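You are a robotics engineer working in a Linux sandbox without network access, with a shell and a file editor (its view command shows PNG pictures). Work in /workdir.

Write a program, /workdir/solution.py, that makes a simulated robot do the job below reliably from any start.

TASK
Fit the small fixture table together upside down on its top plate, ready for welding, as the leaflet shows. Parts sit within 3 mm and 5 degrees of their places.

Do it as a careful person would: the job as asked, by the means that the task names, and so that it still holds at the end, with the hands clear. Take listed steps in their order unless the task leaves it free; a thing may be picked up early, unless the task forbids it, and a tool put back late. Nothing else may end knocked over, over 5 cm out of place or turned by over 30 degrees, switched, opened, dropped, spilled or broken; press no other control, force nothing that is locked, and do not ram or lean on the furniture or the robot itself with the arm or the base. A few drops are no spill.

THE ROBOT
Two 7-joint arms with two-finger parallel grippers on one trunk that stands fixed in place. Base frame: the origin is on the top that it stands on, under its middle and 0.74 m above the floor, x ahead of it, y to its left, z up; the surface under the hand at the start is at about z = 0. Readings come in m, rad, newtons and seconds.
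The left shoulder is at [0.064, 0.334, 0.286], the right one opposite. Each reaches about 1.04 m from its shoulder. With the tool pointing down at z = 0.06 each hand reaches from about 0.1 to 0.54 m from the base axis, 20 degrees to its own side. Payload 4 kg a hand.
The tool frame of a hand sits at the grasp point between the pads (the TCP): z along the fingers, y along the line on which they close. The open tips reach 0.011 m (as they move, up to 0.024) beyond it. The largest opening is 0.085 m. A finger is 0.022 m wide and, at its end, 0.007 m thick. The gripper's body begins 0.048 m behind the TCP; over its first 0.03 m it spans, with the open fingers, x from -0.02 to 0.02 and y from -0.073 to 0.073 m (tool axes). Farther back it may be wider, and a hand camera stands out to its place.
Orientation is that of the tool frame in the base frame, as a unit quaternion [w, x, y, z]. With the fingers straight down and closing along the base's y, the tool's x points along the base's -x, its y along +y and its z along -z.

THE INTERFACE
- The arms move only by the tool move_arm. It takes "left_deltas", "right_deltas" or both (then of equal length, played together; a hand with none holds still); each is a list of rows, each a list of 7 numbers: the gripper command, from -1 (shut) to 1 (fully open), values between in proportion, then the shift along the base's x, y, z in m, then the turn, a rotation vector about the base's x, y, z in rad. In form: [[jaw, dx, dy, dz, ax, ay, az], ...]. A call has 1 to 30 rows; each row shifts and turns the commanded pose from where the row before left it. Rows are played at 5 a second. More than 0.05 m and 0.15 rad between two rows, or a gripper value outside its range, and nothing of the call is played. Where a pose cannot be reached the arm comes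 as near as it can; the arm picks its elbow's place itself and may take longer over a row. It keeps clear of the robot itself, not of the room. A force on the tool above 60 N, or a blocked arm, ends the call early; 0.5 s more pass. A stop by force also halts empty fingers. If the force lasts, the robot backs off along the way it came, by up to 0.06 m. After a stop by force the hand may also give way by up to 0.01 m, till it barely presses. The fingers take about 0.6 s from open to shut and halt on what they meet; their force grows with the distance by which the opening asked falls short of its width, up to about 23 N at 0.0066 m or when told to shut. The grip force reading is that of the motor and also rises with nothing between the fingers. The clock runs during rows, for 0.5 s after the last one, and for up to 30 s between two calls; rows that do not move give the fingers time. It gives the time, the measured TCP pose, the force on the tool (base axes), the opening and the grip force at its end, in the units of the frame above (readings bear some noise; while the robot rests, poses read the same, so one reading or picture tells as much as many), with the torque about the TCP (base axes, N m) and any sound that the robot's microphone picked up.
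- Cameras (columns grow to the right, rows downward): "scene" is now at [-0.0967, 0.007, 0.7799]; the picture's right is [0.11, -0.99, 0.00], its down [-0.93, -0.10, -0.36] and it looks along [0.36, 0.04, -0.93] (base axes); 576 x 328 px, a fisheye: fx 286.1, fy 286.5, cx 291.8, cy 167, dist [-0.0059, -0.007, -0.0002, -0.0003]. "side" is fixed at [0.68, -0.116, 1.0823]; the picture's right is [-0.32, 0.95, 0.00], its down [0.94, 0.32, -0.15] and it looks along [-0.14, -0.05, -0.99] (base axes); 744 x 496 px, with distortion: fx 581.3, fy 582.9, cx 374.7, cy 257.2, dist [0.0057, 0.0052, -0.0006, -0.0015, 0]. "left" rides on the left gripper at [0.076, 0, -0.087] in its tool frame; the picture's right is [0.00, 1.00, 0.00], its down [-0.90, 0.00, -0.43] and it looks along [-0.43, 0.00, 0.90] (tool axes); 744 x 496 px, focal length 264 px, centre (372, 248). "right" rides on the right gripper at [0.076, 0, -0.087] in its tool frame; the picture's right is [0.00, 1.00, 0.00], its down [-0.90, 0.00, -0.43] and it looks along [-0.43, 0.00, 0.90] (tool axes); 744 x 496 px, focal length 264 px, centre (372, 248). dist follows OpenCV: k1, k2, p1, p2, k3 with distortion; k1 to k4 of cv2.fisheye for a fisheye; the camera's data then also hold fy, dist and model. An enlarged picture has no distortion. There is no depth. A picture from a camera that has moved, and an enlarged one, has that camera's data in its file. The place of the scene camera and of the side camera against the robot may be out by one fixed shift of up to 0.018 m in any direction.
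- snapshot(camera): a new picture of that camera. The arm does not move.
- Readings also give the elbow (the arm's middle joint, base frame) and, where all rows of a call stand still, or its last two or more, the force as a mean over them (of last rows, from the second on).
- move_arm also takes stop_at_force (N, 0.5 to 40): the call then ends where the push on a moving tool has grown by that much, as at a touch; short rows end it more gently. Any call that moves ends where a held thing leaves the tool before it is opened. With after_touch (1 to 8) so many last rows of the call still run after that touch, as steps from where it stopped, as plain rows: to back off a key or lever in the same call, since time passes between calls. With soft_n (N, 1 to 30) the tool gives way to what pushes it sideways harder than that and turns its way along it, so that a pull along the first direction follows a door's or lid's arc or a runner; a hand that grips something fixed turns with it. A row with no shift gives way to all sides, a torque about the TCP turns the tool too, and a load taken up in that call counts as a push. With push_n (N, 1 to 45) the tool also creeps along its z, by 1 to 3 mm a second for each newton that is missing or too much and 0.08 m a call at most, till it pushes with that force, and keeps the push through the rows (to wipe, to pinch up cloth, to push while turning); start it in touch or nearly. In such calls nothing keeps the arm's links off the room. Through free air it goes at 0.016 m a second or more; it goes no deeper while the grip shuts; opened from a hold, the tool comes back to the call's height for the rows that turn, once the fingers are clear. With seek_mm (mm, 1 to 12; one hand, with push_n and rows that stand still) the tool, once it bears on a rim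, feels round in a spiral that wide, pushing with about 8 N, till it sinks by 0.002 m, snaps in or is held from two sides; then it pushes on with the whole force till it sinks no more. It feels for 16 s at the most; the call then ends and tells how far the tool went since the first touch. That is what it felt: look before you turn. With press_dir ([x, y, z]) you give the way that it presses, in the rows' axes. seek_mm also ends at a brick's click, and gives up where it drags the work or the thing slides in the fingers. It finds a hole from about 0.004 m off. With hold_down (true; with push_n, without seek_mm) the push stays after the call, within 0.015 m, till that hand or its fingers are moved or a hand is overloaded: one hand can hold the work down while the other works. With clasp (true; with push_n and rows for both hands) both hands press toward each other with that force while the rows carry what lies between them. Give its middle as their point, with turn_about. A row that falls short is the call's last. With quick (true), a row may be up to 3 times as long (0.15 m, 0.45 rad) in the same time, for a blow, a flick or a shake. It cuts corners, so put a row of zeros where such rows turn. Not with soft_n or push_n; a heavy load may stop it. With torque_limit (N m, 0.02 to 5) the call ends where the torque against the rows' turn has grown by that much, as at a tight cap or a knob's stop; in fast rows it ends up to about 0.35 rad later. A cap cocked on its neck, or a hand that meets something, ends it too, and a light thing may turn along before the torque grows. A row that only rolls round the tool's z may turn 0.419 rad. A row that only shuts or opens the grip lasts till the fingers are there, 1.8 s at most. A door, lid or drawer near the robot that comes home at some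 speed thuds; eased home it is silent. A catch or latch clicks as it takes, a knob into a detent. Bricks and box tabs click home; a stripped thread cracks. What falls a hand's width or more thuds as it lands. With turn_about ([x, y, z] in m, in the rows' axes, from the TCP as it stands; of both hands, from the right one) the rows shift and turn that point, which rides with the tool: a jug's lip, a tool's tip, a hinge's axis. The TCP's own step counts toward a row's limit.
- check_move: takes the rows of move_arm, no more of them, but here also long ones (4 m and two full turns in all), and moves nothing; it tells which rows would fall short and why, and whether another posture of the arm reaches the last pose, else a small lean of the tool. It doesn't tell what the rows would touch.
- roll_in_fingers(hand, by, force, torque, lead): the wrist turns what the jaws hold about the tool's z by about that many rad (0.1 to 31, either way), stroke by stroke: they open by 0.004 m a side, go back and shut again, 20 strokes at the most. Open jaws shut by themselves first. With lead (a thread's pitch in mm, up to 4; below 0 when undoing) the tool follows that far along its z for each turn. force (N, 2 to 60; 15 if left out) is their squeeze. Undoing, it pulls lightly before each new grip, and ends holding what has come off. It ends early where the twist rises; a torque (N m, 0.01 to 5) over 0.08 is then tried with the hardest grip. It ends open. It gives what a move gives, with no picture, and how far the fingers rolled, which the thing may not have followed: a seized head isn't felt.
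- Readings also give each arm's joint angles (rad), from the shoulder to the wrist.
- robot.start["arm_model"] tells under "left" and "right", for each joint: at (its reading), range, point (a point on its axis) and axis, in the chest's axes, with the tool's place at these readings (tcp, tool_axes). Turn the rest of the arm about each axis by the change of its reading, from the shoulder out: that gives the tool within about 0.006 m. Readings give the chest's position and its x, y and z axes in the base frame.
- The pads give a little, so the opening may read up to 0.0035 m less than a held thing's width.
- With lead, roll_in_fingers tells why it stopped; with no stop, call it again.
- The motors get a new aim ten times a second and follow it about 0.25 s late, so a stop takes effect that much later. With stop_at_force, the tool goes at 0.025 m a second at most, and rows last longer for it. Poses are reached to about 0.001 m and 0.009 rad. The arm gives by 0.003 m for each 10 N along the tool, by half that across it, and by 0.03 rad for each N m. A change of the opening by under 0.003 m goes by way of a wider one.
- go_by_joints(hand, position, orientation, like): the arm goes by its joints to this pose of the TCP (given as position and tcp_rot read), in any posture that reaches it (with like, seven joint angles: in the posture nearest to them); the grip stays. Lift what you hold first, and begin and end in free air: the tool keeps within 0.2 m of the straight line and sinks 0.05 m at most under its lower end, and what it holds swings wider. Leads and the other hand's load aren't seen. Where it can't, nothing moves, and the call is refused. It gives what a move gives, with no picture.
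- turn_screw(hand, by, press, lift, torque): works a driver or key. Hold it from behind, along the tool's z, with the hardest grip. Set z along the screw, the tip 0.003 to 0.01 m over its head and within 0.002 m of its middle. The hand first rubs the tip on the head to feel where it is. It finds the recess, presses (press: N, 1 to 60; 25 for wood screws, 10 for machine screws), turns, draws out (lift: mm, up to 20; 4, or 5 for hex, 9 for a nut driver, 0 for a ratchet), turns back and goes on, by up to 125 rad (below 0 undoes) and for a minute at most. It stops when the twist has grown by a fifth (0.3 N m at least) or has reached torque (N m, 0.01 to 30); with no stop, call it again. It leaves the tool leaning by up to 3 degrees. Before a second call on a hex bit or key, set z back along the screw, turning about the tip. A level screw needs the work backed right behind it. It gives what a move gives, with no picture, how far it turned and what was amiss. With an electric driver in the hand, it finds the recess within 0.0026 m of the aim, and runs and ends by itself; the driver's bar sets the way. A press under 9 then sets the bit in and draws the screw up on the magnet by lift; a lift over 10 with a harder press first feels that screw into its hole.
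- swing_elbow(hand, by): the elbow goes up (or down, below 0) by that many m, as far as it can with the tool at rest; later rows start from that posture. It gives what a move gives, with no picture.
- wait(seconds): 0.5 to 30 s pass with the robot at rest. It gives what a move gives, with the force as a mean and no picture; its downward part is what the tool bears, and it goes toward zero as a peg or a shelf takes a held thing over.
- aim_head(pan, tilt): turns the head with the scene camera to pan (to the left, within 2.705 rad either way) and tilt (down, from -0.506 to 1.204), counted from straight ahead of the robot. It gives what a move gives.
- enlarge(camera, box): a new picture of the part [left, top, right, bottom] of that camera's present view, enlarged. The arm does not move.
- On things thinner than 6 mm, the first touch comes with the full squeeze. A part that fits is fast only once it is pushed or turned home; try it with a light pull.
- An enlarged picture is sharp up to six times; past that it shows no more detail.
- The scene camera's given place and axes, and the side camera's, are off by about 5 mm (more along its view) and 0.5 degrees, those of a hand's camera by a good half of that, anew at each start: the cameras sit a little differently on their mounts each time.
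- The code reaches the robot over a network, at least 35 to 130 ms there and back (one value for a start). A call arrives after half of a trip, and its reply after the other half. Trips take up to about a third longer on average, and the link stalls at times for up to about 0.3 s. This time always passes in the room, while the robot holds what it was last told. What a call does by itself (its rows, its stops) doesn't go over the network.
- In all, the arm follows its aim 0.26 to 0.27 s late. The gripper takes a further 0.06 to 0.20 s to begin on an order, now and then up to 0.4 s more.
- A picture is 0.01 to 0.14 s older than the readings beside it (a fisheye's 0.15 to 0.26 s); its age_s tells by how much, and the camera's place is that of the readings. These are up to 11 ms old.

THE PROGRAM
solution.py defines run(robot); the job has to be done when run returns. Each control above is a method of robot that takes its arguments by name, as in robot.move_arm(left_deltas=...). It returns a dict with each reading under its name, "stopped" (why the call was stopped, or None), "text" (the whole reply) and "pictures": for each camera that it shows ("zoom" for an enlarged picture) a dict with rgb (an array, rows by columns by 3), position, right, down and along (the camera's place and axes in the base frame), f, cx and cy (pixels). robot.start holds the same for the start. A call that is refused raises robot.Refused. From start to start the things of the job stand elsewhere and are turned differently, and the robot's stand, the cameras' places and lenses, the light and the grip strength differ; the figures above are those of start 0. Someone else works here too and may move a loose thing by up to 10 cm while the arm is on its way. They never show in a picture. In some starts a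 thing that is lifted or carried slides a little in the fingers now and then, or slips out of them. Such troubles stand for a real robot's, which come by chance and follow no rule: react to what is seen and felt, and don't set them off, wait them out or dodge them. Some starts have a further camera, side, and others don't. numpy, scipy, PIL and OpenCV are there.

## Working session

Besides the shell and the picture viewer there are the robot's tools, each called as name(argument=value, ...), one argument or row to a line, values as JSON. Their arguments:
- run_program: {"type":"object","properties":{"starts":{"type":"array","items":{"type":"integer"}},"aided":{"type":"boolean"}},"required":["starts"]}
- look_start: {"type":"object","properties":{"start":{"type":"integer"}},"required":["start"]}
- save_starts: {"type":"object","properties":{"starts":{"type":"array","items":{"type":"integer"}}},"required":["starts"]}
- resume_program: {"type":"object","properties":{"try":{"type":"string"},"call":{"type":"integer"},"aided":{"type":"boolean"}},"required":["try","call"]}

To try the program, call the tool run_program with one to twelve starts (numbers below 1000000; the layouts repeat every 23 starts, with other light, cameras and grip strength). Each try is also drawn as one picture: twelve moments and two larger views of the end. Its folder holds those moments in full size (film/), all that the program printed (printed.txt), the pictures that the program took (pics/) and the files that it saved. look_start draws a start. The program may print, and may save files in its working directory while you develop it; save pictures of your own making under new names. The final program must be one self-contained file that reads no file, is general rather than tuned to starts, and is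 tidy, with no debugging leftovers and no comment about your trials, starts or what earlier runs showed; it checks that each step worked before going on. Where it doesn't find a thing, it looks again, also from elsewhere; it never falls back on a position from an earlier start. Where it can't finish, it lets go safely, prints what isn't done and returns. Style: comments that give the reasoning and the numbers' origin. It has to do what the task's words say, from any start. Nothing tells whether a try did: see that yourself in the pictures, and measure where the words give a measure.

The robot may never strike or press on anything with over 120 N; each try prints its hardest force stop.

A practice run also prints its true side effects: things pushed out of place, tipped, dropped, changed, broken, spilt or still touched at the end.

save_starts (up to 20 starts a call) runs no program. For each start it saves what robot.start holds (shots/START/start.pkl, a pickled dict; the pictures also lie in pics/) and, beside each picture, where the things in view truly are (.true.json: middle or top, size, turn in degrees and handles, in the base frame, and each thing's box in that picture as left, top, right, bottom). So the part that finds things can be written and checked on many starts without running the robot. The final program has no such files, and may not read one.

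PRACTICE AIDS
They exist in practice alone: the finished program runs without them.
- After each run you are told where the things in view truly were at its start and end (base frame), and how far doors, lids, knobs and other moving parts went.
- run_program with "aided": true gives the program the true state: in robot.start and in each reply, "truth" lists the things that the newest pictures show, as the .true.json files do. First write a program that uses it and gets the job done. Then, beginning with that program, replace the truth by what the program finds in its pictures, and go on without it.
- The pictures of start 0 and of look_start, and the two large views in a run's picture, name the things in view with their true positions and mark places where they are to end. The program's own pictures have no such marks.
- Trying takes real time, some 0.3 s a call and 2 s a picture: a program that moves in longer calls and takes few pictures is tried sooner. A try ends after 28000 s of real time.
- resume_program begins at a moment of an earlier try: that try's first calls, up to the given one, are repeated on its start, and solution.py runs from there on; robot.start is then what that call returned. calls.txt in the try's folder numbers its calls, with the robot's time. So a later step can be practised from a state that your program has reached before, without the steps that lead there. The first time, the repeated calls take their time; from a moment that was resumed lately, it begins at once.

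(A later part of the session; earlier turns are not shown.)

```bash
cd /workdir && cat dev/s/40_plan.py
```

```text
# ---------------------------------------------------------------- planning

# The leaflet's steps 2 to 6: each part's place in the plate's axes. Seated ribs have their tabs
# 4 mm deep in the 5 mm plate; the frames stand on it, between the inner and the outer short rib.
PLACES = ([(LONG, level((0, s * y, 0.0185), 0)) for y in LONG_AT for s in (-1, 1)]
          + [(SHORT, level((s * x, 0, 0.0185), np.pi / 2)) for x in SHORT_AT for s in (-1, 1)]
          + [(FRAME, level((s * np.mean(SHORT_AT), 0, 0.06), np.pi / 2)) for s in (-1, 1)])
STANDS = {LONG: 0.024, SHORT: 0.024, FRAME: 0.0575}     # height of the middle, in a rack or on the bench
MIDDLE = {LONG: 0.002, SHORT: 0.002, FRAME: 0.0425}     # the middle of the bar that is gripped, in own axes
# The TCP in the part's axes: 31 mm of a rib and all of a frame's bar lie between the pads. On ribs
# it is 8 mm toward the camera, whose weight then rests on the part's middle.
GRIP = {LONG: (0.008, 0, 0.013), SHORT: (0.008, 0, 0.013), FRAME: (0, 0, 0.0455)}
WIDE = {LONG: 0.021, SHORT: 0.021, FRAME: 0.051}        # opening to come down over a part
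SLACK = 0.035       # a part that slides farther than this in the fingers has left them
SPARE = (0.0012, 0.0006, 0.0001)    # room round the hand: the arm's own error; less where nothing else is left
RUN_UP = 0.045      # the last of the way to a grip goes straight along the fingers
# What the hand fills above a rib while it takes or fits it, in the rib's axes.
HEADROOM = Shape('headroom', None, [(-0.05, 0.05, -0.068, 0.068, 0.06, 0.2)])

# kind: 'top', 'side' or 'face'; pose: the part as it will lie between the pads; tool: the TCP in
# its axes; start: the TCP before the fingers shut, with the opening width.
Grip = namedtuple('Grip', 'kind cost pose tool start width')
Plan = namedtuple('Plan', 'part grip goal')


def lies_flat(part):
    return abs(part.pose.R[2, 1]) > 0.5


def same_place(a, b):
    return np.linalg.norm(a.p - b.p) < 0.004 and abs(a.R[:, 0] @ b.R[:, 0]) > 0.998 and abs(a.R[2, 2] - b.R[2, 2]) < 0.3


def rising(shape, pose):
    """A part on its way straight up from the pose, as far as a frame's bar."""
    return [Thing(shape, pose + rise * UP) for rise in np.arange(6) * 0.02]


def spine_of(part, lower=0.0):
    """Points along the middle of the part's bar, or that much lower."""
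    return part.pose(np.linspace(-1, 1, 60)[:, None] * (part.shape.high[0], 0, 0) + (MIDDLE[part.shape] - lower) * UP)


class Scene:
    """What is known of the bench, and the choice of grips, ways and places on it."""

    def __init__(self, arm, plate):
        self.arm, self.plate = arm, plate
        self.loose, self.fitted = [], {}        # parts yet to fit; parts fitted, by their index in PLACES
        self.racks = {}
        self.fixed = [Thing(COLUMN, Pose(arm.shoulder * (1, s, 0))) for s in (-1, 1)] + [Thing(POST, Pose())]
        self.ground = []                        # the views that show where the bench is bare
        self.misses = []                        # the kind of each grip that has missed, and the part's pose
        self.snags = []                         # poses into which a dragged rib would not go
        self.spare = SPARE[0]

    def parts(self, shape=None):
        return [part for part in (*self.loose, *self.fitted.values()) if shape in (None, part.shape)]

    def things(self, *but):
        return [thing for thing in (self.plate, *self.parts(), *self.racks.values(), *self.fixed) if thing not in but]

    def missing(self, shape):
        return sum(kind is shape for kind, _ in PLACES) - len(self.parts(shape))

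    def forget(self, part):
        self.loose = [other for other in self.loose if other is not part]
        self.fitted = {index: other for index, other in self.fitted.items() if other is not part}

    def missed(self, part, kind=None):
        """How often a grip (of that kind) has missed the part as it lies now."""
        return sum(kind in (None, tried) and same_place(pose, part.pose) for tried, pose in self.misses)

    def place(self, index):
        return self.plate.pose @ PLACES[index][1]

    def slots(self, shape):
        return [self.racks[shape].pose @ Pose((0, y, STANDS[shape])) for y in SLOTS]

    def stands(self, part):
        """Whether a frame stands on the bench, or a rib in its rack (where it has 9 degrees of play)."""
        height, (pitch, _, upright) = part.pose.p[2], part.pose.R[2]
        if abs(height - STANDS[part.shape]) > 0.002 or abs(pitch) > 0.02 or upright < 0.975:
            return False
        return part.shape is FRAME or any(in_line(part.pose, slot, 0.006) for slot in self.slots(part.shape))

    def buried(self, part):
        """Whether the part cannot be there: with a third of its spine inside other things, with the foot of its
        bar through a rack's teeth, or with a corner well inside the bench."""
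        inside = np.any([other.holds(spine_of(part)) for other in self.things(part) if other not in self.fixed], axis=0)
        return (inside.mean() > 0.33 or part.bounds()[0][2] < -0.006
                or any(rack.holds(spine_of(part, 0.014), 0.0015).any() for rack in self.racks.values()))

    def covered(self, part):
        spine = spine_of(part)
        return any(other.meets(spine, spine + UP).min() < 1 for other in self.loose if other is not part)

    def settle(self, part):
        """Lays a part that is on its side onto what is under it, if that moves no point by over 4 mm.

        The pictures give its height and roll less well than the fingertips need them. It rests in that
        plane, of all that clear its supports, which is the lowest at its middle.
        """
        shape, pose = part.shape, part.pose
        side = np.sign(pose.R[2, 1])
        face = np.array([(x, -side * shape.high[1], z) for (x0, x1), _, (z0, z1) in shape.boxes
                         for x in np.arange(x0 + 0.0015, x1, 0.003) for z in np.linspace(z0 + 0.0015, z1 - 0.0015, 6)])
        above = pose(face) + 0.004 * UP
        free = np.min([other.meets(above, above * (1, 1, 0)) for other in self.things(part)], axis=0)
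        terms = np.column_stack([np.ones(len(face)), face[:, 0], face[:, 2]])
        gaps = np.where(free > 0, free, 1) * above[:, 2] - 0.004        # what starts inside a thing is beside it
        sink = linprog([-1, 0, -MIDDLE[shape]], A_ub=terms, b_ub=gaps, bounds=(None, None)).x
        if sink is not None and np.abs(terms @ sink).max() < 0.004:
            part.pose = (pose + -sink[0] * UP).nudged([0, 0, 0, side * sink[2], 0, -side * sink[1]])

    def room(self, thing, *but, enough=0.03):
        """The least gap between the thing and all else. Tall things get 4 mm more: they meet the
        hand's body and wrist, whose places are less sure than the fingers'."""
        gaps = [thing.gap(other, enough + 0.004) - 0.004 * (other.shape in (FRAME, LEAFLET))
                for other in self.things(*but)]
        return min(thing.bounds()[0][2], *gaps)

    def hand_fits(self, width, pose, *but):
        """Whether the hand can come to the pose along its fingers."""
        return all(self.room(Thing(hand_shape(width), pose @ Pose(-back * UP)), *but, enough=0.002) > self.spare
                   for back in np.linspace(0, RUN_UP, 4))

    # -- ways

    def route(self, goal, load, floor):
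        """The lowest way for the hand that passes everything by 10 mm; failing that, the roomiest.

        load is the held part in tool axes, or None. It is taken to hang as low as a slide could leave it,
        and may be turned over the plate, where its ends have the most room. What is too tall to be
        passed over is passed by way of the plate.
        """
        arm, hand = self.arm, hand_shape(round(max(self.arm.opening, 0.0425 * (self.arm.jaw + 1)), 3))
        vias = [[]]
        if load and abs(wrap(yaw_of(goal.R) - yaw_of(arm.aim.R))) > 0.3:
            along = heading(yaw_of(arm.aim.R))
            points = [self.plate.pose((0, y, 0)) for y in (0, -0.03, 0.03)]
            vias += [[p] for p in points] + [[arm.aim.p + along * (along @ (p - arm.aim.p)), p] for p in points]
        best, found, heights = 0.001, None, np.arange(max(floor, min(arm.aim.p[2], goal.p[2])), 0.45, 0.015)
        for height, via in [*itertools.product(heights, vias), *itertools.product(heights, [[self.plate.pose.p]])]:
            legs, gap = arm.legs(goal, height, via), 0.01
            for pose in itertools.chain(*legs[1:-1]):
                gap = min(gap, self.room(Thing(hand, pose), enough=0.01))
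                if load:
                    gap = min(gap, self.room(Thing(load.shape, pose @ load.pose + (0.01 - SLACK) * UP), enough=0.01))
                if gap <= best:
                    break
            else:
                best, found = gap + 1e-4, legs
                if best > 0.01:
                    break
        return found

    # -- grips

    def top_grips(self, part):
        """Grips on the two faces, from the top edge.

        A lean in the part's plane keeps the pads flat on it and brings near and far places within reach.
        A rib may also be tipped by the shutting fingers: within its play if it stands in the rack, and by
        up to 40 degrees if it lies with its top edge free, so that one finger gets under it. Where
        something lies close beside an upright rib, the fingers may stay higher.
        """
        shape, pose, pivot = part.shape, part.pose, -0.016
        leans, tips, racked = np.arange(-0.4, 0.41, 0.05), [0], shape is not FRAME and self.stands(part)
        if racked:
            pivot, tips = COMB_TOP - 0.003 - STANDS[shape], np.arange(-0.15, 0.151, 0.01)
            pose = level(pose((0, 0, pivot)), bearing(pose.R[:, 0])) + -pivot * UP
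        elif shape is not FRAME:
            leans, tips = leans[::2], np.arange(-0.7, 0.71, 0.1)
        rises = (0,) if shape is FRAME or lies_flat(part) else (0, 0.011, 0.019)
        for end, lean, tip, rise in itertools.product(ENDWISE, leans, tips, rises):
            tipped = pose @ end @ rolled(tip, pivot)
            # A steep scoop is 6 mm shallower, or the lower finger would meet the bench under the rack.
            tool = Pose(GRIP[shape], down(0, lean)) + max(rise, 0.006 * (abs(tip) > 0.45)) * UP
            width = round(WIDE[shape] + 0.013 * abs(tip), 3)
            edge = (tipped.inverse() @ part.pose)((0, 0, shape.high[2]))[1]
            aside = np.sign(edge) * max(0, abs(edge) - (width / 2 - shape.high[1] - 0.002))
            cost = 2 * abs(lean) + 10 * abs(tip) + 20 * max(0, abs(tip) - 0.12) * racked + 400 * rise
            yield Grip('top', cost, tipped, tool, tipped @ (tool + (0, aside, 0)), width)

    def side_grips(self, part):
        """Grips across the bar of a part that lies on its side; on a rib only the fingertips get hold."""
        shape = part.shape
        if shape is FRAME:
            sizes, tips, shifts = ((0.051, 0.025), (0.041, 0.024), (0.041, 0.015)), 0.2, (0, -0.025, 0.025)
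        else:       # the shifts stay clear of the tabs
            sizes, tips, shifts = ((0.044, 0.002), (0.041, 0.002)), 0.1, (0, -0.03, 0.03) if shape is LONG else (0,)
        leans, tips = np.arange(-3, 4) / 10, np.arange(-2, 3) * tips
        for end, (rank, (width, bite)), lean, tip, shift in itertools.product(ENDWISE, enumerate(sizes), leans, tips, shifts):
            tipped = part.pose @ end @ rolled(tip, MIDDLE[shape])
            side = np.sign(tipped.R[2, 1])
            tool = Pose((shift, side * (shape.high[1] - bite + tip_length(width)), MIDDLE[shape]),
                        turn((-side * np.pi / 2, 0, 0)) @ down(0, lean))
            cost = 6 * abs(lean) + 10 * abs(tip) + 40 * abs(shift) + 1.2 * rank
            yield Grip('side', cost, tipped, tool, tipped @ tool, width)

    def face_grips(self, rib):
        """The two fingertips 4 mm over a flat rib's face, and 50 mm apart along it so that it keeps its bearing."""
        for end, lean, shift in itertools.product(ENDWISE, np.arange(-5, 6) / 10, (0, -0.008, 0.008)):
            pose = rib.pose @ end
            side = np.sign(pose.R[2, 1])
            tip = Pose((0, 0.006 * side, MIDDLE[rib.shape] + shift),
                       turn((-side * np.pi / 2, 0, 0)) @ down(np.pi / 2, lean))
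            tool = tip @ Pose((0.011 * np.sign(lean), 0, -tip_length(0.05)))     # leaning, its lower edge touches
            yield Grip('face', 6 * abs(lean) + 100 * abs(shift), pose, tool, pose @ tool, 0.05)

    def grips(self, part, kind):
        return {'top': self.top_grips, 'side': self.side_grips, 'face': self.face_grips}[kind](part)

    def can_take(self, part, grip, *but):
        """Whether the hand gets to the grip, at most 56 degrees from upright, without touching anything.
        What has missed twice is not tried again."""
        return (grip.start.R[2, 2] < -0.56 and self.arm.reaches(grip.start) and self.missed(part, grip.kind) < 2
                and self.arm.reaches(grip.pose @ grip.tool + 0.02 * UP)
                and self.hand_fits(grip.width, grip.start, part, *but)
                and Thing(hand_shape(grip.width, True), grip.start).gap(part, 0.002) > 0.001)

    def plan(self, part, grips, goals, *but):
        """The first of the goals that one of the grips can take the part to, with the easiest such grip."""
        arm, grips = self.arm, sorted(grips, key=lambda grip: grip.cost)
        if part.shape is not FRAME and any(other.shape is FRAME for other in self.over(part, part.pose + 0.02 * UP, *but)):
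            return None         # in rising, the rib would overturn the frame
        grips = list(itertools.dropwhile(lambda grip: not self.can_take(part, grip, *but), grips))
        can_take = functools.cache(lambda k: self.can_take(part, grips[k], *but))
        for goal in goals if grips else ():
            if self.over(part, goal, *but):
                continue
            options = []
            for (k, grip), end in itertools.product(enumerate(grips), ENDWISE):
                put = goal @ end @ grip.tool
                if put.R[2, 2] < 0.05 and arm.reaches(put) and arm.reaches(put + 0.04 * UP):
                    twists = np.abs([arm.twist(grip.start), arm.twist(put), arm.twist(Pose(put.p, grip.start.R))])
                    options.append((grip.cost + 0.1 * twists.sum() + 5 * max(0, twists.max() - TWIST), k, goal @ end))
            for _, k, end in sorted(options, key=lambda option: option[0]):
                if can_take(k) and self.hand_fits(grips[k].width, end @ grips[k].tool, part, *but):
                    return Plan(part, grips[k], end)
        return None

    # -- places

    def over(self, part, pose, *but):
        """The other loose parts that are at that pose of the part or over it; frames also if they are close by."""
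        return [other for other in self.loose if other not in (part, *but)
                and min(thing.gap(other, 0.005) for thing in rising(part.shape, pose)) < 0.001 + 0.003 * (other.shape is FRAME)]

    def in_the_way(self, thing, margin):
        """Whether the thing is where the hand will be for one of the ribs that are left, or over one of them."""
        ribs = [part for part in self.loose if part.shape is not FRAME]
        poses = [self.place(index) for index, (shape, _) in enumerate(PLACES)
                 if index not in self.fitted and shape is not FRAME] + [rib.pose for rib in ribs if not lies_flat(rib)]
        needed = [Thing(HEADROOM, pose) for pose in poses]
        if thing.shape is FRAME:
            needed += [other for rib in ribs for other in rising(rib.shape, rib.pose + 0.02 * UP)]
        return any(other.gap(thing) < margin for other in needed)

    def bare(self, points):
        """Which of the points were seen to be on the bench's wood."""
        return np.any([view.shows(points) & (view.read(view.wood, view.project(points)) > 0.5)
                       for view in self.ground], axis=0)

    def spots(self, part, *but):
        """Poses in which a frame can stand, or a rib lie, on bare bench and in nobody's way; the nearest first.
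        A long rib also has room along the plate's middle."""
        stance = Pose(STANDS[FRAME] * UP) if part.shape is FRAME else Pose(0.002 * UP) @ rolled(np.pi / 2)
        on_plate = Thing(part.shape, self.plate.pose @ Pose(PLATE.high[2] * UP) @ stance)
        if part.shape is LONG and all(on_plate.gap(other) > 0.02 for other in self.things(part, self.plate, *but)):
            yield on_plate.pose
        steps, base = np.arange(-0.45, 0.451, 0.015), bearing(self.plate.pose.R[:, 0])
        x, y, yaw = (grid.ravel() for grid in np.meshgrid(steps, steps, base + np.arange(6) * np.pi / 6))
        middle = np.column_stack([part.pose.p[0] + x, part.pose.p[1] + y, np.zeros(len(x))])
        along, across = (np.column_stack([np.cos(a), np.sin(a), np.zeros(len(a))]) for a in (yaw, yaw + np.pi / 2))
        keep = np.argsort(np.hypot(x, y) + 0.015 * np.abs(wrap(2 * (yaw - bearing(part.pose.R[:, 0])))))
        for a, b in itertools.product((-1.03, -0.5, 0.5, 1.03), (-0.032, 0.032)):       # all round its foot
            points = middle[keep] + a * part.shape.high[0] * along[keep] + b * across[keep]
            keep = keep[self.bare(points)]
        for k in keep:
            spot = Thing(part.shape, level(middle[k], yaw[k]) @ stance)
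            if (self.arm.reaches(Pose(spot.pose(GRIP[part.shape]), down(0))) and not self.in_the_way(spot, 0.014)
                    and all(spot.gap(other) > 0.02 for other in self.things(part, *but))):
                yield spot.pose

    def homes(self, part):
        """Where a part can wait upright: a frame on the bench, a rib in its rack next to the others."""
        if part.shape is FRAME:
            return self.spots(part)
        return sorted(self.slots(part.shape), key=lambda slot: -np.linalg.norm(slot.p - self.plate.pose.p))

    def beds(self, rib, goal, *but):
        """Poses in which a rib can lie flat on a rack's combs and be scooped up from there."""
        for rack, y, way, side in itertools.product(self.racks.values(), (0, 0.022, 0.04, 0.05), (-1, 1), (-1, 1)):
            bed = Thing(rib.shape, rack.pose @ Pose((0, way * y, COMB_TOP + 0.002)) @ rolled(side * np.pi / 2))
            if (all(bed.gap(other) > 0.009 for other in self.things(rib, rack, *but))
                    and self.plan(bed, self.top_grips(bed), [goal], rib, *but)):
                yield bed.pose

    def drags(self, rib, *but):
        """The straight ways, as lists of poses, along which a flat rib can be dragged.

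        3 mm higher, it is clear of what it lies on but not of the plate's rim or a rail. Far from where it
        lies, the bench has to have been seen under it.
        """
        def free(pose):
            return (all(Thing(rib.shape, pose + 0.003 * UP).gap(other, 0.001) > 0 for other in self.things(rib, *but))
                    and not any(same_place(pose, snag) for snag in self.snags)
                    and (np.linalg.norm(pose.p - rib.pose.p) < 0.06 or self.bare(spine_of(Thing(rib.shape, pose))).mean() > 0.7))

        along = heading(bearing(rib.pose.R[:, 0]))
        for side, slant in filter(any, itertools.product((-1, 1, 0), (0, -2, 2))):
            way = side * np.cross(UP, along) + slant * along
            poses = (rib.pose + far * way for far in np.arange(0.004, 0.06 if side else 0.12, 0.002))
            yield list(itertools.takewhile(free, poses))

    def clearings(self, rib, *but):
        """Poses to which a flat rib can be dragged so that the fingers get at both its edges.

        Along each way the middle of the first good stretch is taken; long stretches come first.
        """
        def good(pose):
            moved = Thing(rib.shape, pose)
            return any(self.can_take(moved, grip, rib, *but) for grip in self.side_grips(moved) if grip.cost < 3)

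        stretches = [list(itertools.islice(filter(good, way), 7)) for way in self.drags(rib, *but)]
        stretches = sorted(filter(None, stretches),
                           key=lambda stretch: (-min(len(stretch), 5), np.linalg.norm(stretch[0].p - rib.pose.p)))
        return [stretch[len(stretch) // 2] for stretch in stretches]

    # -- what to do next

    def plan_aside(self, part, *reserved):
        """A plan to get a part out of the way, and clear of the reserved things: upright if it can be, else flat."""
        def clear(poses):
            return (pose for pose in poses if not same_place(pose, part.pose)
                    and all(Thing(part.shape, pose).gap(thing) > 0.02 for thing in reserved))

        plan = self.plan(part, self.top_grips(part), clear(self.homes(part)))
        if plan or not lies_flat(part):
            return plan
        return self.plan(part, self.side_grips(part), clear(self.spots(part)))

    def plan_toward(self, part, goal, *but):
        """A plan to take the part to the goal, or else a step toward a lie in which its top can be gripped."""
        blocking = self.over(part, goal, *but)
        plan = self.plan(part, self.top_grips(part), [goal], *but, *blocking)
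        if plan or not lies_flat(part):
            return None if blocking else plan
        if part.shape is FRAME:
            return self.plan(part, self.side_grips(part), self.spots(part, *but), *but)
        if not any(self.can_take(part, grip, *but) for grip in self.side_grips(part)):
            return self.plan(part, self.face_grips(part), self.clearings(part, *but), *but)
        plan = self.plan(part, self.side_grips(part), self.beds(part, goal, *but), *but)
        # While the racks have no room for a bed it waits, but not where the work would box it in.
        if not plan and any(part.gap(other) < 0.002 for other in (self.plate, *self.parts()) if other is not part):
            plan = self.plan(part, self.side_grips(part), self.spots(part, *but), *but)
        return plan if plan and not same_place(plan.goal, part.pose) else None

    def next_plan(self, index):
        """The next move toward filling that place."""
        shape, goal = PLACES[index][0], self.place(index)
        for frame in self.loose if shape is not FRAME else ():
            if frame.shape is FRAME and (not self.stands(frame) or self.in_the_way(frame, 0.006)):
                plan = self.plan_aside(frame)
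                if plan:
                    return plan

        def order(part):        # uncovered parts first, of those the fallen ones, then the nearest
            return self.covered(part), self.stands(part), np.linalg.norm(part.pose.p - self.plate.pose.p)

        parts = sorted((part for part in self.loose if part.shape is shape), key=order)
        drags = []              # a dragged rib may catch on a hole or a tooth, so these come second
        for plan in filter(None, (self.plan_toward(part, goal) for part in parts)):
            if plan.grip.kind != 'face':
                return plan
            drags.append(plan)
        if drags:
            return drags[0]
        # Another part may lie on the place, or too close for the fingers: then that one has to go first.
        movable = self.loose + [part for part in self.fitted.values() if part.shape is shape]
        for part, other in sorted(itertools.product(parts, movable), key=lambda pair: pair[0].gap(pair[1], 0.1)):
            wish = other is not part and self.plan_toward(part, goal, other)
            if wish:
                hand = hand_shape(wish.grip.width)
                plan = self.plan_aside(other, Thing(shape, wish.goal), Thing(hand, wish.grip.start),
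                                       Thing(hand, wish.goal @ wish.grip.tool))
                if plan:
                    return plan
        # The last resort is to drag a fallen rib as far as it goes, toward the plate: it will lie differently then.
        for rib in self.loose:
            if rib.shape is not FRAME and lies_flat(rib):
                ends = sorted((way[-1] for way in self.drags(rib) if len(way) > 5),
                              key=lambda end: np.linalg.norm(end.p - self.plate.pose.p))
                plan = self.plan(rib, self.face_grips(rib), ends)
                if plan:
                    return plan
        return None
```

```bash
cd /workdir && sed -n 1,350p dev/s/50_job.py
```

```text
# ---------------------------------------------------------------- the job

ENTRY = {LONG: 0.004, SHORT: 0.036, FRAME: 0.036}       # how far above its seat a part first meets others
LOOSE = {LONG: 0.008, SHORT: 0.008, FRAME: 0.035}       # opening that only keeps it from toppling
# Where a part can rest level, in the axes of its place: a long rib with half of each tab past its slot,
# the others on top of the ribs.
REST = {LONG: (0.012, 0), SHORT: (0.01, 0.01), FRAME: (0.01, 0.01)}

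# How far a pose may be off in a fit (shifts, then turns, in the thing's own axes).
ON_BENCH = (0.02, 0.02, 1e-4, 1e-4, 1e-4, 0.1)
UPRIGHT = (0.01, 0.01, 3e-4, 0.003, 0.002, 0.05)
RACKED = (0.01, 0.01, 3e-4, 0.05, 0.002, 0.05)
STANDING = {LONG: RACKED, SHORT: RACKED, FRAME: UPRIGHT}
SEATED = (0.002, 0.002, 0.004, 0.03, 0.03, 0.01)
ANYHOW = (0.01, 0.01, 0.01, 0.3, 0.1, 0.1)
GOOD = 0.6          # share of a thing's edges that must match; shadows and faint edges take up to a third
SURE = 0.75         # a share that a wrong pose does not reach

# Views of the plate that tell its pose and the hand camera's mount apart: opposite yaws show the mount's
# shift, two heights its tilt, and the two from over the plate's ends its roll. For each: the target
# along the plate, the share of a half turn, and the lean, distance and above of Arm.facing.
CALIBRATION = ((0, 0, 0.35, 0.42, 0), (-0.18, 0, 0.15, 0.4, 0.3), (0.18, 0, 0.15, 0.4, 0.3), (0, 1, 0.35, 0.42, 0),
               (0, 0.8, 0.2, 0.24, 0), (0, 0.4, 0.1, 0.2, 0), (0, 0, 0.2, 0.24, 0))
SKIM = 0.005        # a frame lifted by this much is off the bench, for all that the arm gives
HIGH = 0.29         # a TCP at this height is clear of all on the bench, known or not


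class GiveUp(Exception):
    """The job cannot go on."""


class NoWay(GiveUp):
    """The hand does not get to a pose."""


class Dropped(Exception):
    """The part is not between the fingers."""


def leaflet_in(views, known):
    """The leaflet, placed so that in all views together its sheet covers the most paper and the least wood.

    What an outline encloses is summed along it, from a table of each picture's running sums.
    None if there is no such sheet within 0.6 m of the first known thing.
    """
    tables = []
    for view in views:
        shown = (view.clear > 0) & ~np.any([view.cover(thing) for thing in known], axis=0)
        tables.append(cv2.integral(np.where(view.paper, 1, -0.1 - 0.9 * view.wood) * shown / view.f ** 2))

    def covered(x):
        c, s = np.cos(x[..., 2:]), np.sin(x[..., 2:])
        a, b, z = SHEET.T
        points = np.stack(np.broadcast_arrays(x[..., :1] + c * a - s * b, x[..., 1:2] + s * a + c * b, z), -1)
        total = 0
        for view, table in zip(views, tables):
            u, v = np.moveaxis(np.clip(view.project(points) + 0.5, 0, view.clear.shape[::-1]), -1, 0)
            between, onward = (u + np.roll(u, -1, -1)) / 2, np.roll(v, -1, -1)
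            sums = [map_coordinates(table, [row, between], order=1).sum(-1) for row in (v, onward)]
            total += (sums[1] - sums[0]) * np.sign((between * (onward - v)).sum(-1))
        return total

    steps = np.arange(-0.6, 0.61, 0.05)
    seeds = np.array(list(itertools.product(steps, steps, np.arange(18) * np.pi / 9))) + at_height(known[0].pose.p, 0)
    best = min((minimize(lambda x: -covered(x), x, method='Nelder-Mead', tol=1e-4,
                         options={'initial_simplex': np.vstack([x, x + np.diag([0.03, 0.03, 0.2])])})
                for x in seeds[np.argsort(-covered(seeds))[:12]]), key=lambda result: result.fun)
    return Thing(LEAFLET, level(at_height(best.x, 0), best.x[2])) if -best.fun > 0.1 else None


def plate_in(view, around, radius, others, give=ON_BENCH):
    best, found = GOOD - 0.15, None
    for pose in view.bars(PLATE, 0.005, around, radius, 4):
        plate = Thing(PLATE, pose + -0.0025 * UP)
        match = fit(plate, [view], others, give, 0.01).overall
        if match > best:
            best, found = match, plate
    return found


def like(pose, other):
    """The pose, turned end for end if that brings it nearer to the other."""
    return pose @ ENDWISE[int(pose.R[:, 0] @ other.R[:, 0] < 0)]


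class Job:
    def __init__(self, robot):
        self.robot, self.arm, self.scene = robot, None, None
        self.held = self.in_hand = None         # the part in the fingers; its pose in tool axes

    # -- going and looking

    def travel(self, goal, floor=0.0):
        arm = self.arm
        for again in (False, True):
            if again:       # a joint would come to its stop, or something was met: rise and take the usual posture
                arm.rise_to(HIGH + 0.04)
                arm.by_joints(arm.elbow_up(arm.within_reach(Pose(at_height(goal.p, HIGH + 0.04), goal.R))))
                self.check_hold()
            legs = self.scene.route(goal, self.held and Thing(self.held.shape, self.in_hand), floor)
            arrived = legs and arm.follow(legs)
            self.check_hold()
            if arrived:
                return
        raise NoWay('the hand finds no way to where it has to go')

    def look(self, target, yaws, lean, distance, above=0.3, floor=0.0):
        """A list with one view of the target, from farther off where there is no room; empty if none can be had."""
        arm = self.arm
        arm.jaw = OPEN      # open fingers leave the picture's middle free
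        for farther, yaw in itertools.product(np.arange(0, 0.2, 0.03), yaws):
            pose = arm.facing(target, yaw, lean, distance + farther, above)
            if (arm.reaches(pose) and abs(arm.twist(pose)) < 2.6 and pose.p[2] > floor
                    and self.scene.room(Thing(hand_shape(0.085), pose)) > 0.02 and self.scene.route(pose, None, floor)):
                with contextlib.suppress(NoWay):
                    self.travel(pose, floor)
                    arm.raise_elbow()
                    return [arm.view()]
        return []

    def crosswise(self, pose):
        """The hand's two yaws that lay a thing's length across the picture, the less twisted one first."""
        azimuth = self.arm.azimuth(pose.p)
        twist = wrap(2 * (bearing(pose.R[:, 0]) + np.pi / 2 - azimuth)) / 2
        return azimuth + twist, azimuth + twist - np.copysign(np.pi, twist)

    def both_sides(self, pose, floor=0.0):
        """Two views of a long thing, from 20 degrees to either side of it."""
        yaws = self.crosswise(pose)
        return self.look(pose.p, yaws, -0.2, 0.27, floor=floor) + self.look(pose.p, yaws, 0.5, 0.27, floor=floor)

    def over_plate(self):
        """Two views straight down from points diagonally apart, which together show the height of every edge."""
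        pose = self.scene.plate.pose
        targets = sorted(pose([(-0.06, -0.03, 0), (0.06, 0.03, 0)]), key=lambda p: np.linalg.norm(p - self.arm.aim.p))
        return [view for target in targets for view in self.look(target, self.crosswise(pose), 0.03, 0.3, 0.42)]

    def head_view(self, pan, tilt):
        """The middle of the fisheye's picture, enlarged to be rid of its distortion."""
        self.robot.aim_head(pan=pan, tilt=tilt)
        return View(self.robot.enlarge(camera='scene', box=[132, 7, 452, 327])['pictures']['zoom'])

    # -- finding things

    def survey(self):
        """Finds the plate with the head, measures it and the hand's camera on it, then finds all else."""
        arms = [Arm(self.robot, side) for side in ('left', 'right')]
        for arm in arms:
            arm.rise_to(arm.pose.p[2] + 0.08)       # a move by joints may sink 0.05 m
            arm.park()
        for pan, tilt in ((0, 1.1), (0.5, 1.0), (-0.5, 1.0), (0, 0.8)):
            head = self.head_view(pan, tilt)
            plate = plate_in(head, 0.45 * heading(pan), 0.45, [], (0.02, 0.02, 0.02, 0.02, 0.02, 0.1))
            if plate:
                break
        else:
            raise GiveUp('the plate was not found')
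        rough = plate.pose
        arm = self.arm = min(arms, key=lambda arm: np.linalg.norm(arm.shoulder - rough.p))
        scene = self.scene = Scene(arm, plate)
        arm.by_joints(arm.elbow_up(Pose(at_height(rough.p, HIGH + 0.04), down(arm.azimuth(rough.p), 0.3))))
        wide = self.calibrate() or self.calibrate()
        if not wide:
            raise GiveUp('the plate could not be measured')
        # The head's own error is taken out by making it agree about the plate.
        head.camera = plate.pose @ like(rough, plate.pose).inverse() @ head.camera
        scene.ground = wide + [head]
        # When the head looked, the upper arms stood upright on their columns.
        robot = [Thing(part.shape, part.pose + z * UP) for part in scene.fixed for z in (0, COLUMN.high[2])]
        leaflet = leaflet_in(scene.ground, [plate, *robot])
        if leaflet:
            scene.fixed.append(leaflet)
            if leaflet.pose.inverse()(plate.pose.p)[1] < 0:     # the easel may well stand before a wall
                arm.fence = leaflet.pose @ Pose((0, LEAFLET.high[1], 0))
        for shape in (FRAME, LONG, SHORT):
            self.find_standing(shape, wide)

    def calibrate(self):
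        """Measures the plate and the hand camera's mount. Gives the high views, which show the bench all round."""
        arm, plate, views = self.arm, self.scene.plate, []
        near, far = self.crosswise(plate.pose)
        for shift, share, lean, distance, above in CALIBRATION:
            first, yaw = not views, near + share * (far - near)
            views += self.look(plate.pose((shift, 0, 0)), [yaw], lean, distance, above, HIGH * (distance > 0.3))
            if first and views:
                found = plate_in(views[0], plate.pose.p, 0.15, []) or plate
                plate.pose = level(at_height(found.pose.p, PLATE.high[2]), bearing(found.pose.R[:, 0]))
        if len(views) < 5:
            return None
        fit(plate, views, [], ON_BENCH, 0.01, calibrate=True)
        if min(fit(plate, views, [], ON_BENCH, 0.003, calibrate=True)) < GOOD + 0.1:
            return None
        error = views[0].given.inverse() @ views[0].camera
        arm.correction = np.r_[error.p, rotvec(error.R)]
        return [view for view in views if view.camera.p[2] > 0.3]

    def measure(self, part, views, give, reach=0.006):
        """Fits a part that is roughly known; gives the share of its edges that match, where its ends
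        and notches, which are few and less sure, count for a third."""
        if not views:
            return 0
        others = self.scene.things(part)
        fit(part, views, others, give, reach)
        slid, results = slide(part, views, others, 0.025), []
        for pose in [slid] + [part.pose] * int(np.linalg.norm(slid.p - part.pose.p) > 0.002):
            part.pose = pose
            _, lengthwise, cross = fit(part, views, others, give, 0.003)
            results.append((min((2 * lengthwise + cross) / 3, cross + 0.25), part.pose))
        match, part.pose = max(results, key=lambda result: result[0])
        if part.shape in MIDDLE and match > GOOD and lies_flat(part):
            self.scene.settle(part)
        return 0 if part.shape in MIDDLE and self.scene.buried(part) else match

    def measure_from(self, poses, part, views):
        """Measures the part from each of the poses on, and leaves it where it matches best.

        A rib may have dropped into a slot of its rack. Its edge shows two lines 4 mm apart and a fit may
        catch the wrong one, so that much aside is tried too.
        """
        if part.shape is not FRAME:
            poses = poses + [slot for slot in self.scene.slots(part.shape) if in_line(part.pose, slot, 0.025)]
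        hops = 0.004 * np.array([(0, 0, 0), (0, 1, 0), (0, -1, 0), (0, 0, 1), (0, 0, -1)])
        for reach in (0.008, 0.002):
            results = []
            for part.pose in poses:
                results.append((self.measure(part, views, ANYHOW, reach), part.pose))
            match, part.pose = max(results, key=lambda result: result[0])
            poses = [part.pose @ Pose(hop) for hop in hops]
        return match

    def measure_anew(self, part, views):
        """Whether a part is found near where it was. A knock may leave it leaning: a rib by 23 degrees in slots."""
        poses = [part.pose @ rolled(angle, part.shape.low[2]) for angle in (0, -0.2, 0.2, -0.4, 0.4)]
        return self.measure(part, views, ANYHOW, 0.003) > SURE + 0.1 or self.measure_from(poses, part, views) > GOOD

    def add_standing(self, shape, view, around, radius, views):
        """Adds parts of that shape, as they are laid out: frames singly, ribs as a row in their rack.
        They are sought in the view, and measured in the views."""
        scene = self.scene
        model, offsets, height = (FRAME, [0], 0.1) if shape is FRAME else (ROW[shape], SLOTS, 0.026)

        def free(thing):
            return all(thing.gap(other) > 0.003 for other in scene.things())

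        for pose in view.bars(shape, height, around, radius, 12) if scene.missing(shape) else ():
            trials = [Thing(model, Pose(at_height(pose.p, STANDS[shape]), pose.R) @ Pose((0, -y, 0))) for y in offsets]
            matches = [free(trial) and self.measure(trial, views, UPRIGHT) for trial in trials]
            best = trials[np.argmax(matches)]
            if max(matches) > GOOD and free(best):
                scene.loose += [Thing(shape, best.pose @ Pose((0, y, 0))) for y in offsets]
                if shape is not FRAME:
                    scene.racks[shape] = Thing(RACK[shape], level(at_height(best.pose.p, 0), bearing(best.pose.R[:, 0])))
                if not scene.missing(shape):
                    return

    def stops(self, around):
        """Points to look down at, one after the other: the given one, then a ring round it."""
        return [at_height(around, 0)] + [at_height(around, 0) + 0.25 * heading(k * np.pi / 3) for k in range(6)]

    def find_standing(self, shape, wide):
        """Finds all parts of that shape in the views at hand; failing that, in new ones from elsewhere."""
        scene = self.scene
        for view in scene.ground:
            self.add_standing(shape, view, scene.plate.pose.p, 0.48, wide)
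        for target in self.stops(scene.plate.pose.p):
            if scene.missing(shape):
                for view in self.look(target, [self.arm.azimuth(target)], 0.3, 0.42, floor=HIGH):
                    self.add_standing(shape, view, target, 0.3, [view])
        if scene.missing(shape):
            raise GiveUp(f'a {shape.name} was not found')

    def track_plate(self, views):
        """Measures the plate anew; it is loose, and what is fitted moves with it."""
        scene, plate = self.scene, self.scene.plate
        before, others = plate.pose, scene.things(plate)
        if self.held:
            others.append(Thing(self.held.shape, self.arm.pose @ self.in_hand))
        for again in (False, True) if views else ():
            found = plate_in(views[0], before.p, 0.15, others) if again else plate
            if found:
                plate.pose = like(found.pose, before)
                if fit(plate, views, others, ON_BENCH).overall > GOOD:
                    for index, part in scene.fitted.items():
                        part.pose = scene.place(index)
                    return True
        plate.pose = before
        return False

    def at_place(self, part, index):
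        """Whether the part is at that place: the job allows 3 mm and 5 degrees, and less is asked here.
        It cannot lie deeper than its seat, so such a reading counts less."""
        place = self.scene.place(index)
        off = place.inverse() @ like(part.pose, place)
        shift = np.linalg.norm([*off.p[:2], max(off.p[2], -off.p[2] / 3)])
        return part.shape is PLACES[index][0] and shift < 0.0025 and np.linalg.norm(rotvec(off.R)) < np.radians(4.5)

    def note(self, part):
        """Enters a part that has been measured: as fitted if it is at an open place, else as loose."""
        scene = self.scene
        scene.forget(part)
        for index in range(len(PLACES)):
            if index not in scene.fitted and self.at_place(part, index):
                scene.fitted[index], part.pose = part, scene.place(index)
                return
        scene.loose.append(part)

    def doubted(self, part, views):
        """Whether the views show enough of where the part is believed to be, and disagree with that."""
        others, trial = self.scene.things(part), Thing(part.shape, part.pose)
        views = [view for view in map(View.lit, views) if len(view.outline(part, others)[0]) >= 40]
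        if not views:
            return False
        for index, other in self.scene.fitted.items():
            if other is part:
                return fit(trial, views, others, SEATED, 0.003).overall < GOOD or not self.at_place(trial, index)
        match = fit(trial, views, others, ANYHOW, 0.003).overall
        return match < GOOD - 0.1 or np.linalg.norm(trial.pose.p - part.pose.p) > 0.015

    def check_parts(self, views):
        """Looks more closely at each part that the views cast doubt on, and forgets one that has gone."""
        scene = self.scene
        for part in scene.parts():
            if self.doubted(part, views):
                close = self.both_sides(part.pose, 0.15)
                if part not in scene.loose and close and not self.doubted(part, close):
                    continue
                if self.measure_anew(part, close):
                    self.note(part)
                else:
                    scene.forget(part)

    def rough_poses(self, shape, view, around):
        layer = view.unexplained(shape, self.scene.things())
        return [pose for height in ((0.025, 0.09) if shape is FRAME else (0.025,))
                for pose in view.bars(shape, height, around, 0.3, 3, layer)
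                if not any(thing.holds([pose.p]) for thing in self.scene.fixed)]

    def lie_of(self, shape, pose, views):
        """The best match, and the part, for one that lies roughly along that pose in whatever roll."""
        layers = [view.unexplained(shape, self.scene.things()) for view in views]
        line = centre_line(views, layers, pose, shape, 0.01)
        poses = [line @ rolled(k * np.pi / 9) @ Pose(-MIDDLE[shape] * UP) for k in range(-8, 10)]
        if shape is not FRAME:      # of an upright rib, little but the top edge may stand out
            layers = [layer * view.ridges(np.linalg.norm(view.camera.p - pose.p)) for view, layer in zip(views, layers)]
            line = centre_line(views, layers, pose, shape, 0.0015)
        poses += [line @ rolled(angle) @ Pose(-shape.high[2] * UP) for angle in (0, -0.2, 0.2, -0.4, 0.4, -0.7, 0.7)]
        part = Thing(shape, pose)
        return self.measure_from(poses, part, views), part

    def add_fallen(self, shape, view, around):
```

```bash
cd /workdir && sed -n 351,700p dev/s/50_job.py
```

```text
        """Adds a part of that shape in whatever way it lies: roughly from the view, then from both its sides.

        A middling match may have only one edge right, so it is looked at once more, and the others are tried too.
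        """
        best, found = GOOD, None
        for pose in self.rough_poses(shape, view, around):
            for _ in range(2 if best < SURE else 0):
                match, part = self.lie_of(shape, pose, [view] + self.both_sides(pose, 0.15))
                if match > best:
                    best, found = match, part
                if not GOOD - 0.1 < match < SURE:
                    break
                pose = level(part.pose((0, 0, MIDDLE[shape])), bearing(part.pose.R[:, 0]))
        if found:
            self.note(found)
        return found

    def find_lost(self, around):
        """Searches for the parts that are missing, outward from a point. What fell may have moved others."""
        scene = self.scene
        for target in self.stops(around):
            yaws = self.crosswise(Pose(target, scene.plate.pose.R))
            views = self.look(target, yaws, 0.2, 0.38, floor=0.2)
            self.track_plate(views)
            for check in (True, False):
                for view, shape in itertools.product(views, (FRAME, SHORT, LONG)):
                    while scene.missing(shape) and self.add_fallen(shape, view, target):
                        pass
                if check:
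                    self.check_parts(views)
            if len(scene.parts()) == len(PLACES):
                return
        raise GiveUp('a part is lost')

    def inspect(self, plan):
        """Measures the part from close by; tells whether it is still about where the plan has it.

        Where all stands in order, one view edge on will do. Else its neighbours are measured with it.
        """
        scene, part, before = self.scene, plan.part, plan.part.pose
        near = [other for other in scene.loose if other is not part and other.gap(part, 0.05) < 0.05]
        if all(map(scene.stands, [part, *near])) and not scene.missed(part):
            yaw = bearing(plan.grip.pose.R[:, 0])
            views = self.look(part.pose((0, 0, part.shape.high[2])), (yaw, yaw + np.pi), 0.2, 0.27, 0)
            if self.measure(part, views, STANDING[part.shape]) > GOOD:
                return np.linalg.norm(part.pose.p - before.p) < 0.01
            part.pose = before
        views = self.both_sides(before)
        for other in near:
            pose = other.pose
            if self.measure(other, views, STANDING[other.shape] if scene.stands(other) else ANYHOW) < SURE:
                other.pose = pose
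        if self.measure_anew(part, views):
            return np.linalg.norm(part.pose.p - before.p) < 0.01
        scene.forget(part)
        self.find_lost(before.p)
        return False

    # -- handling

    def check_hold(self):
        if self.held and self.arm.opening < self.held.shape.high[1]:        # half the part's thickness
            raise Dropped

    def note_grip(self, pose, tool):
        """Enters how a part at that pose lies in the hand, whose TCP was meant to be at tool in the part's axes.
        The pads centre and square the part; only the errors in their plane stay in the grip."""
        slip = (pose @ tool).inverse() @ self.arm.pose
        self.in_hand = (tool @ Pose(slip.p * (1, 0, 1), turn(rotvec(slip.R) * (0, 1, 0)))).inverse()

    def pick(self, part, grip):
        """Grips the part and eases it off its support; tells whether the fingers got there."""
        arm, start, take = self.arm, grip.start, grip.pose @ grip.tool
        back = arm.within_reach(start @ Pose(-RUN_UP * UP))
        arm.jaw = jaw_for(grip.width)
        self.travel(back)
        if grip.kind == 'top' or part.shape is FRAME:
            blocked = arm.feel(start, 8)
        else:
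            # The tips go down to what the rib lies on, then back by as much as they reach out in shutting.
            touched = arm.feel(start @ Pose(0.006 * UP), 4)
            depth = (start.inverse() @ arm.pose).p[2]
            blocked = depth < -0.002
            start = take = start @ Pose((depth - 0.0013 * touched) * UP)
            arm.move([take])
        if blocked:
            arm.move([back], step=0.015)
            return False
        if np.linalg.norm(take.p - start.p) > 0.001:    # the hand rises with the edge that it lifts
            for share in np.linspace(0.25, 1, 4):
                arm.jaw = jaw_for(grip.width + share * (LOOSE[part.shape] - grip.width))
                arm.move([start + share * (take.p - start.p + 0.004 * UP)])
        arm.grip(SHUT)
        across = 0.036 if grip.kind == 'side' and part.shape is not FRAME else 2 * part.shape.high[1]
        if arm.opening > across + 0.0025:       # it is askew, or something else is caught with it
            self.let_go(grip.width)
            return False
        self.note_grip(grip.pose, grip.tool)
        self.scene.forget(part)
        self.held = part
        self.check_hold()
        way = grip.pose.R[:, 2] if grip.pose.R[2, 2] > 0.97 else UP     # out of a slot in the part's own plane
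        lift = SKIM if part.shape is FRAME and self.scene.stands(part) else COMB_TOP + 0.004
        arm.move([arm.within_reach(arm.aim + lift * way)], step=0.008)
        self.check_hold()
        return True

    def drag(self, rib, grip, goal):
        """Draws a flat rib to the goal under the fingertips.

        Pressed with 14 N, over four times its weight, they hold it better than the bench does. The fingers
        give by 2 mm before it follows. The arm gives too, so the hand is sent on by as much as it lags, unless
        it pulls more than friction explains; that is taken back before it lifts off, or it would spring on.
        """
        arm, way = self.arm, goal.p - rib.pose.p
        arm.jaw = jaw_for(grip.width)
        self.travel(arm.within_reach(grip.start + RUN_UP * UP))
        if arm.feel(grip.start + -0.01 * UP, 4):
            end = (goal @ grip.tool).p + 0.002 * unit(way)
            arm.rub(arm.pose.p, 14)
            if (arm.rub(end, 14) or arm.rub(end, 14)) and np.hypot(*arm.force[:2]) < 11:
                arm.rub(2 * end - arm.pose.p, 14)
            arm.rub(arm.pose.p, 14)
        arm.rise_to(arm.aim.p[2] + RUN_UP)
        shares = np.linspace(0, 1, 2 + int(np.linalg.norm(way) / 0.01))
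        if self.measure_from([rib.pose + share * way for share in shares], rib, self.both_sides(rib.pose + way / 2)) < GOOD:
            self.scene.forget(rib)
        elif (goal.p - rib.pose.p) @ unit(way) > 0.004:
            self.scene.snags.append(rib.pose + 0.006 * unit(way))

    def let_go(self, width):
        """Opens, and draws the fingers off along their length."""
        arm, self.held = self.arm, None
        arm.grip(jaw_for(width))
        arm.move([arm.within_reach(arm.aim @ Pose(-RUN_UP * UP))], step=0.02)

    def skim(self, goal):
        """Shifts the held part straight to the goal, if that way is clear, at a third of the usual speed.

        A frame is tall and stands near the bench's edge, so it is lifted no more than it has to be.
        """
        scene, legs = self.scene, self.arm.legs(goal, 0, [])
        return all(scene.room(Thing(hand_shape(0.03), pose)) > 0.01
                   and scene.room(Thing(self.held.shape, pose @ self.in_hand + 0.003 * UP)) > SKIM
                   for pose in itertools.chain(*legs)) and self.arm.follow(legs, 1)

    def set_down(self, spot, width):
        """Lowers the held part onto the bench or a rack till it bears there."""
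        part, tool = self.held, spot @ self.in_hand.inverse()
        if not (part.shape is FRAME and self.scene.stands(part) and self.skim(tool + SKIM * UP)):
            self.check_hold()
            self.travel(tool + SLACK * UP)
        self.arm.feel(tool + -0.004 * UP)
        self.check_hold()
        self.let_go(width)
        part.pose = spot
        self.scene.loose.append(part)

    def put_back(self):
        """Lifts the held part clear and stands it where it can wait; failing that, lowers it where it is."""
        arm, part = self.arm, self.held
        arm.rise_to(arm.aim.p[2] + max(ENTRY.values()) + SLACK)
        self.check_hold()
        part.pose = arm.aim @ self.in_hand
        grip = Grip('top', 0, part.pose, self.in_hand.inverse(), arm.aim, WIDE[part.shape])
        plan = self.scene.plan(part, [grip], self.scene.homes(part))
        if plan:
            self.set_down(plan.goal, grip.width)
        else:
            self.lower()

    def lower(self):
        self.arm.feel(Pose(at_height(self.arm.aim.p, 0.02), self.arm.aim.R))
        self.let_go(self.arm.opening + 0.012)

    def seat(self, place, sure):
        """Lowers the held part into its place on the plate; tells whether it went in.

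        sure: whether the part is level and at a known height in the fingers.
        """
        arm, scene, shape = self.arm, self.scene, self.held.shape
        clear = max(ENTRY.values()) + SLACK + 0.01
        for offsets in ((0,), (0, -0.0025, 0.0025), (0, -0.005, 0.005, -0.0075, 0.0075)):
            for rise in (clear, clear + 0.06):
                self.travel(scene.plate.pose @ place @ self.in_hand.inverse() + rise * UP)
                if self.track_plate([arm.view()]):
                    break
            tool = scene.plate.pose @ place @ self.in_hand.inverse()
            if not scene.hand_fits(LOOSE[shape], tool + ENTRY[shape] * UP):     # the plate has been moved
                return False
            if not sure:
                self.grip_anew(place)
                self.track_plate([arm.view()])
                tool = scene.plate.pose @ place @ self.in_hand.inverse()
            self.travel(tool + (ENTRY[shape] + SLACK + 0.003) * UP)
            arm.feel(tool + (ENTRY[shape] + 0.003) * UP)
            if any(self.work_in(tool + offset * heading(yaw_of(tool.R))) for offset in offsets):
                return True
            sure = False
        return False

    def work_in(self, tool):
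        """Down to the first touch, then round and round under a light push till the part sinks.

        Slots and notches leave half a millimetre to either side, less than the hand can be sure of.
        After each round the middle moves to where the hand really was, which yields to whatever guides
        the part. Sideways the hand is the softer, so it goes farther that way; at 6 N of push the
        friction is well under the 10 N that would drag the plate.
        """
        arm, axes, middle = self.arm, turn(yaw_of(tool.R) * UP), tool.p

        def home():
            self.check_hold()
            return arm.pose.p[2] < tool.p[2] + 0.0012       # a tab on the plate is 4 mm higher

        def sink():
            arm.feel(Pose(at_height(arm.aim.p, tool.p[2] - 0.003), tool.R))
            return home()

        self.check_hold()
        arm.own_up()
        arm.move([Pose(at_height(p, arm.aim.p[2] + 0.0015), tool.R) for p in (arm.aim.p, middle)], step=0.002)
        if sink():
            return True
        sizes = [1, 1.6]
        while sizes:
            size, top, reached = sizes.pop(0), arm.pose.p[2], []
            for step in ((0, 0.0017, 0), (-0.0012, 0, 0), (0, -0.0017, 0), (0.0012, 0, 0)):
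                before = arm.pose.p[2]
                arm.rub(middle + size * axes @ step, 6)
                if home() or (arm.pose.p[2] < before - 0.0015 and sink()):
                    return True
                reached.append(arm.pose.p)
            middle = np.mean(reached, axis=0)
            if arm.pose.p[2] < top - 0.002:     # it has got past one edge and stands on the next
                sizes = [1, 1.6]
        return self.caught(middle, axes[:, 0])

    def caught(self, middle, along):
        """Whether the held part is in its slots though the hand is too high, as after a slide in the fingers.

        Lifted by 1 mm, a part that stands on top moves lengthwise freely; one in its slots gives
        some 6 N for each mm past their play, either way.
        """
        arm, forces = self.arm, []
        arm.own_up()
        centre = Pose(at_height(middle, arm.aim.p[2] + 0.001), arm.aim.R)
        for shift in (-0.0016, 0.0016):
            arm.move([centre + shift * along] * 3)
            forces.append(arm.force @ along)
        arm.move([centre])
        arm.rub(middle, 10)
        self.check_hold()
        return forces[0] - forces[1] > 4

    def grip_anew(self, place):
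        """Stands the part beside its place, where it rests level at a known height, and grips it afresh."""
        arm, shape = self.arm, self.held.shape
        inward = -np.sign((place.R.T @ place.p)[1])
        rest = self.scene.plate.pose @ place @ Pose((REST[shape][0], REST[shape][1] * inward, ENTRY[shape]))
        tool = self.in_hand.inverse()
        tool = Pose(at_height(tool.p, GRIP[shape][2]), tool.R)
        self.travel(rest @ tool + (SLACK + 0.012) * UP)
        arm.feel(rest @ tool + -0.004 * UP)
        self.check_hold()
        rest += at_height(arm.pose.p - rest(tool.p), 0)        # it stands where the hand really came down
        arm.grip(jaw_for(LOOSE[shape]))
        arm.move([rest @ tool], step=0.005)
        arm.grip(SHUT)
        self.note_grip(rest, tool)
        arm.rise_to(arm.aim.p[2] + SLACK)
        self.check_hold()

    def advance(self, plan, index):
        """Makes one move toward filling that place, and checks what came of it."""
        scene, part = self.scene, plan.part
        to_plate = self.at_place(Thing(part.shape, plan.goal), index)
        plan = self.inspect(plan) and scene.plan(part, scene.grips(part, plan.grip.kind), [plan.goal])
        if not plan:
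            return
        sure, misses = scene.stands(part) and plan.grip.tool.p[2] <= GRIP[part.shape][2], scene.misses
        scene.misses = misses + [(plan.grip.kind, part.pose)]
        if plan.grip.kind == 'face':
            self.drag(part, plan.grip, plan.goal)
        elif self.pick(part, plan.grip):
            scene.misses = misses
            if not to_plate:
                self.set_down(plan.goal, plan.grip.width)
            elif self.seat(scene.plate.pose.inverse() @ plan.goal, sure):
                self.let_go(WIDE[part.shape] - 0.005)
                scene.fitted[index], part.pose = part, scene.place(index)
                views = self.over_plate()
                self.track_plate(views)
                self.check_parts(views)
            else:
                self.put_back()

    def plan_for(self, index):
        """The next move. While none is found, fallen parts are sought afresh and less room is asked for."""
        scene = self.scene
        for scene.spare in SPARE:
            plan = scene.next_plan(index)
            if plan:
                return plan
            scene.misses = []
            for part in [part for part in scene.loose if not scene.stands(part)]:
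                scene.forget(part)
                self.find_lost(part.pose.p)
        raise GiveUp(f'no {PLACES[index][0].name} can be gripped')

    def assemble(self):
        scene, arm = self.scene, self.arm
        for _ in range(60):     # ten parts, and room for mishaps
            if len(scene.parts()) < len(PLACES):
                self.find_lost(arm.pose.p)
            if len(scene.fitted) == len(PLACES):
                return
            index = min(set(range(len(PLACES))) - set(scene.fitted))
            try:
                self.advance(self.plan_for(index), index)
            except Dropped:
                self.held = None
                arm.own_up()
                arm.rise_to(arm.aim.p[2] + 0.06)
            except NoWay:
                if self.held:
                    self.lower()
        raise GiveUp('too many tries have failed')

    def withdraw(self):
        """Sets down what is still held, and takes the hand clear."""
        if self.held:
            self.lower()
        self.arm.rise_to(HIGH)


def run(robot):
    job = Job(robot)
    try:
        job.survey()
        job.assemble()
        print('All ten parts are seen at their places.')
    except (GiveUp, robot.Refused) as reason:
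        fitted = job.scene.fitted if job.scene else {}
        left = [shape.name for index, (shape, _) in enumerate(PLACES) if index not in fitted]
        print(f'Not done: {reason}. Not fitted: {", ".join(left)}.')
    if job.arm:
        job.withdraw()
```

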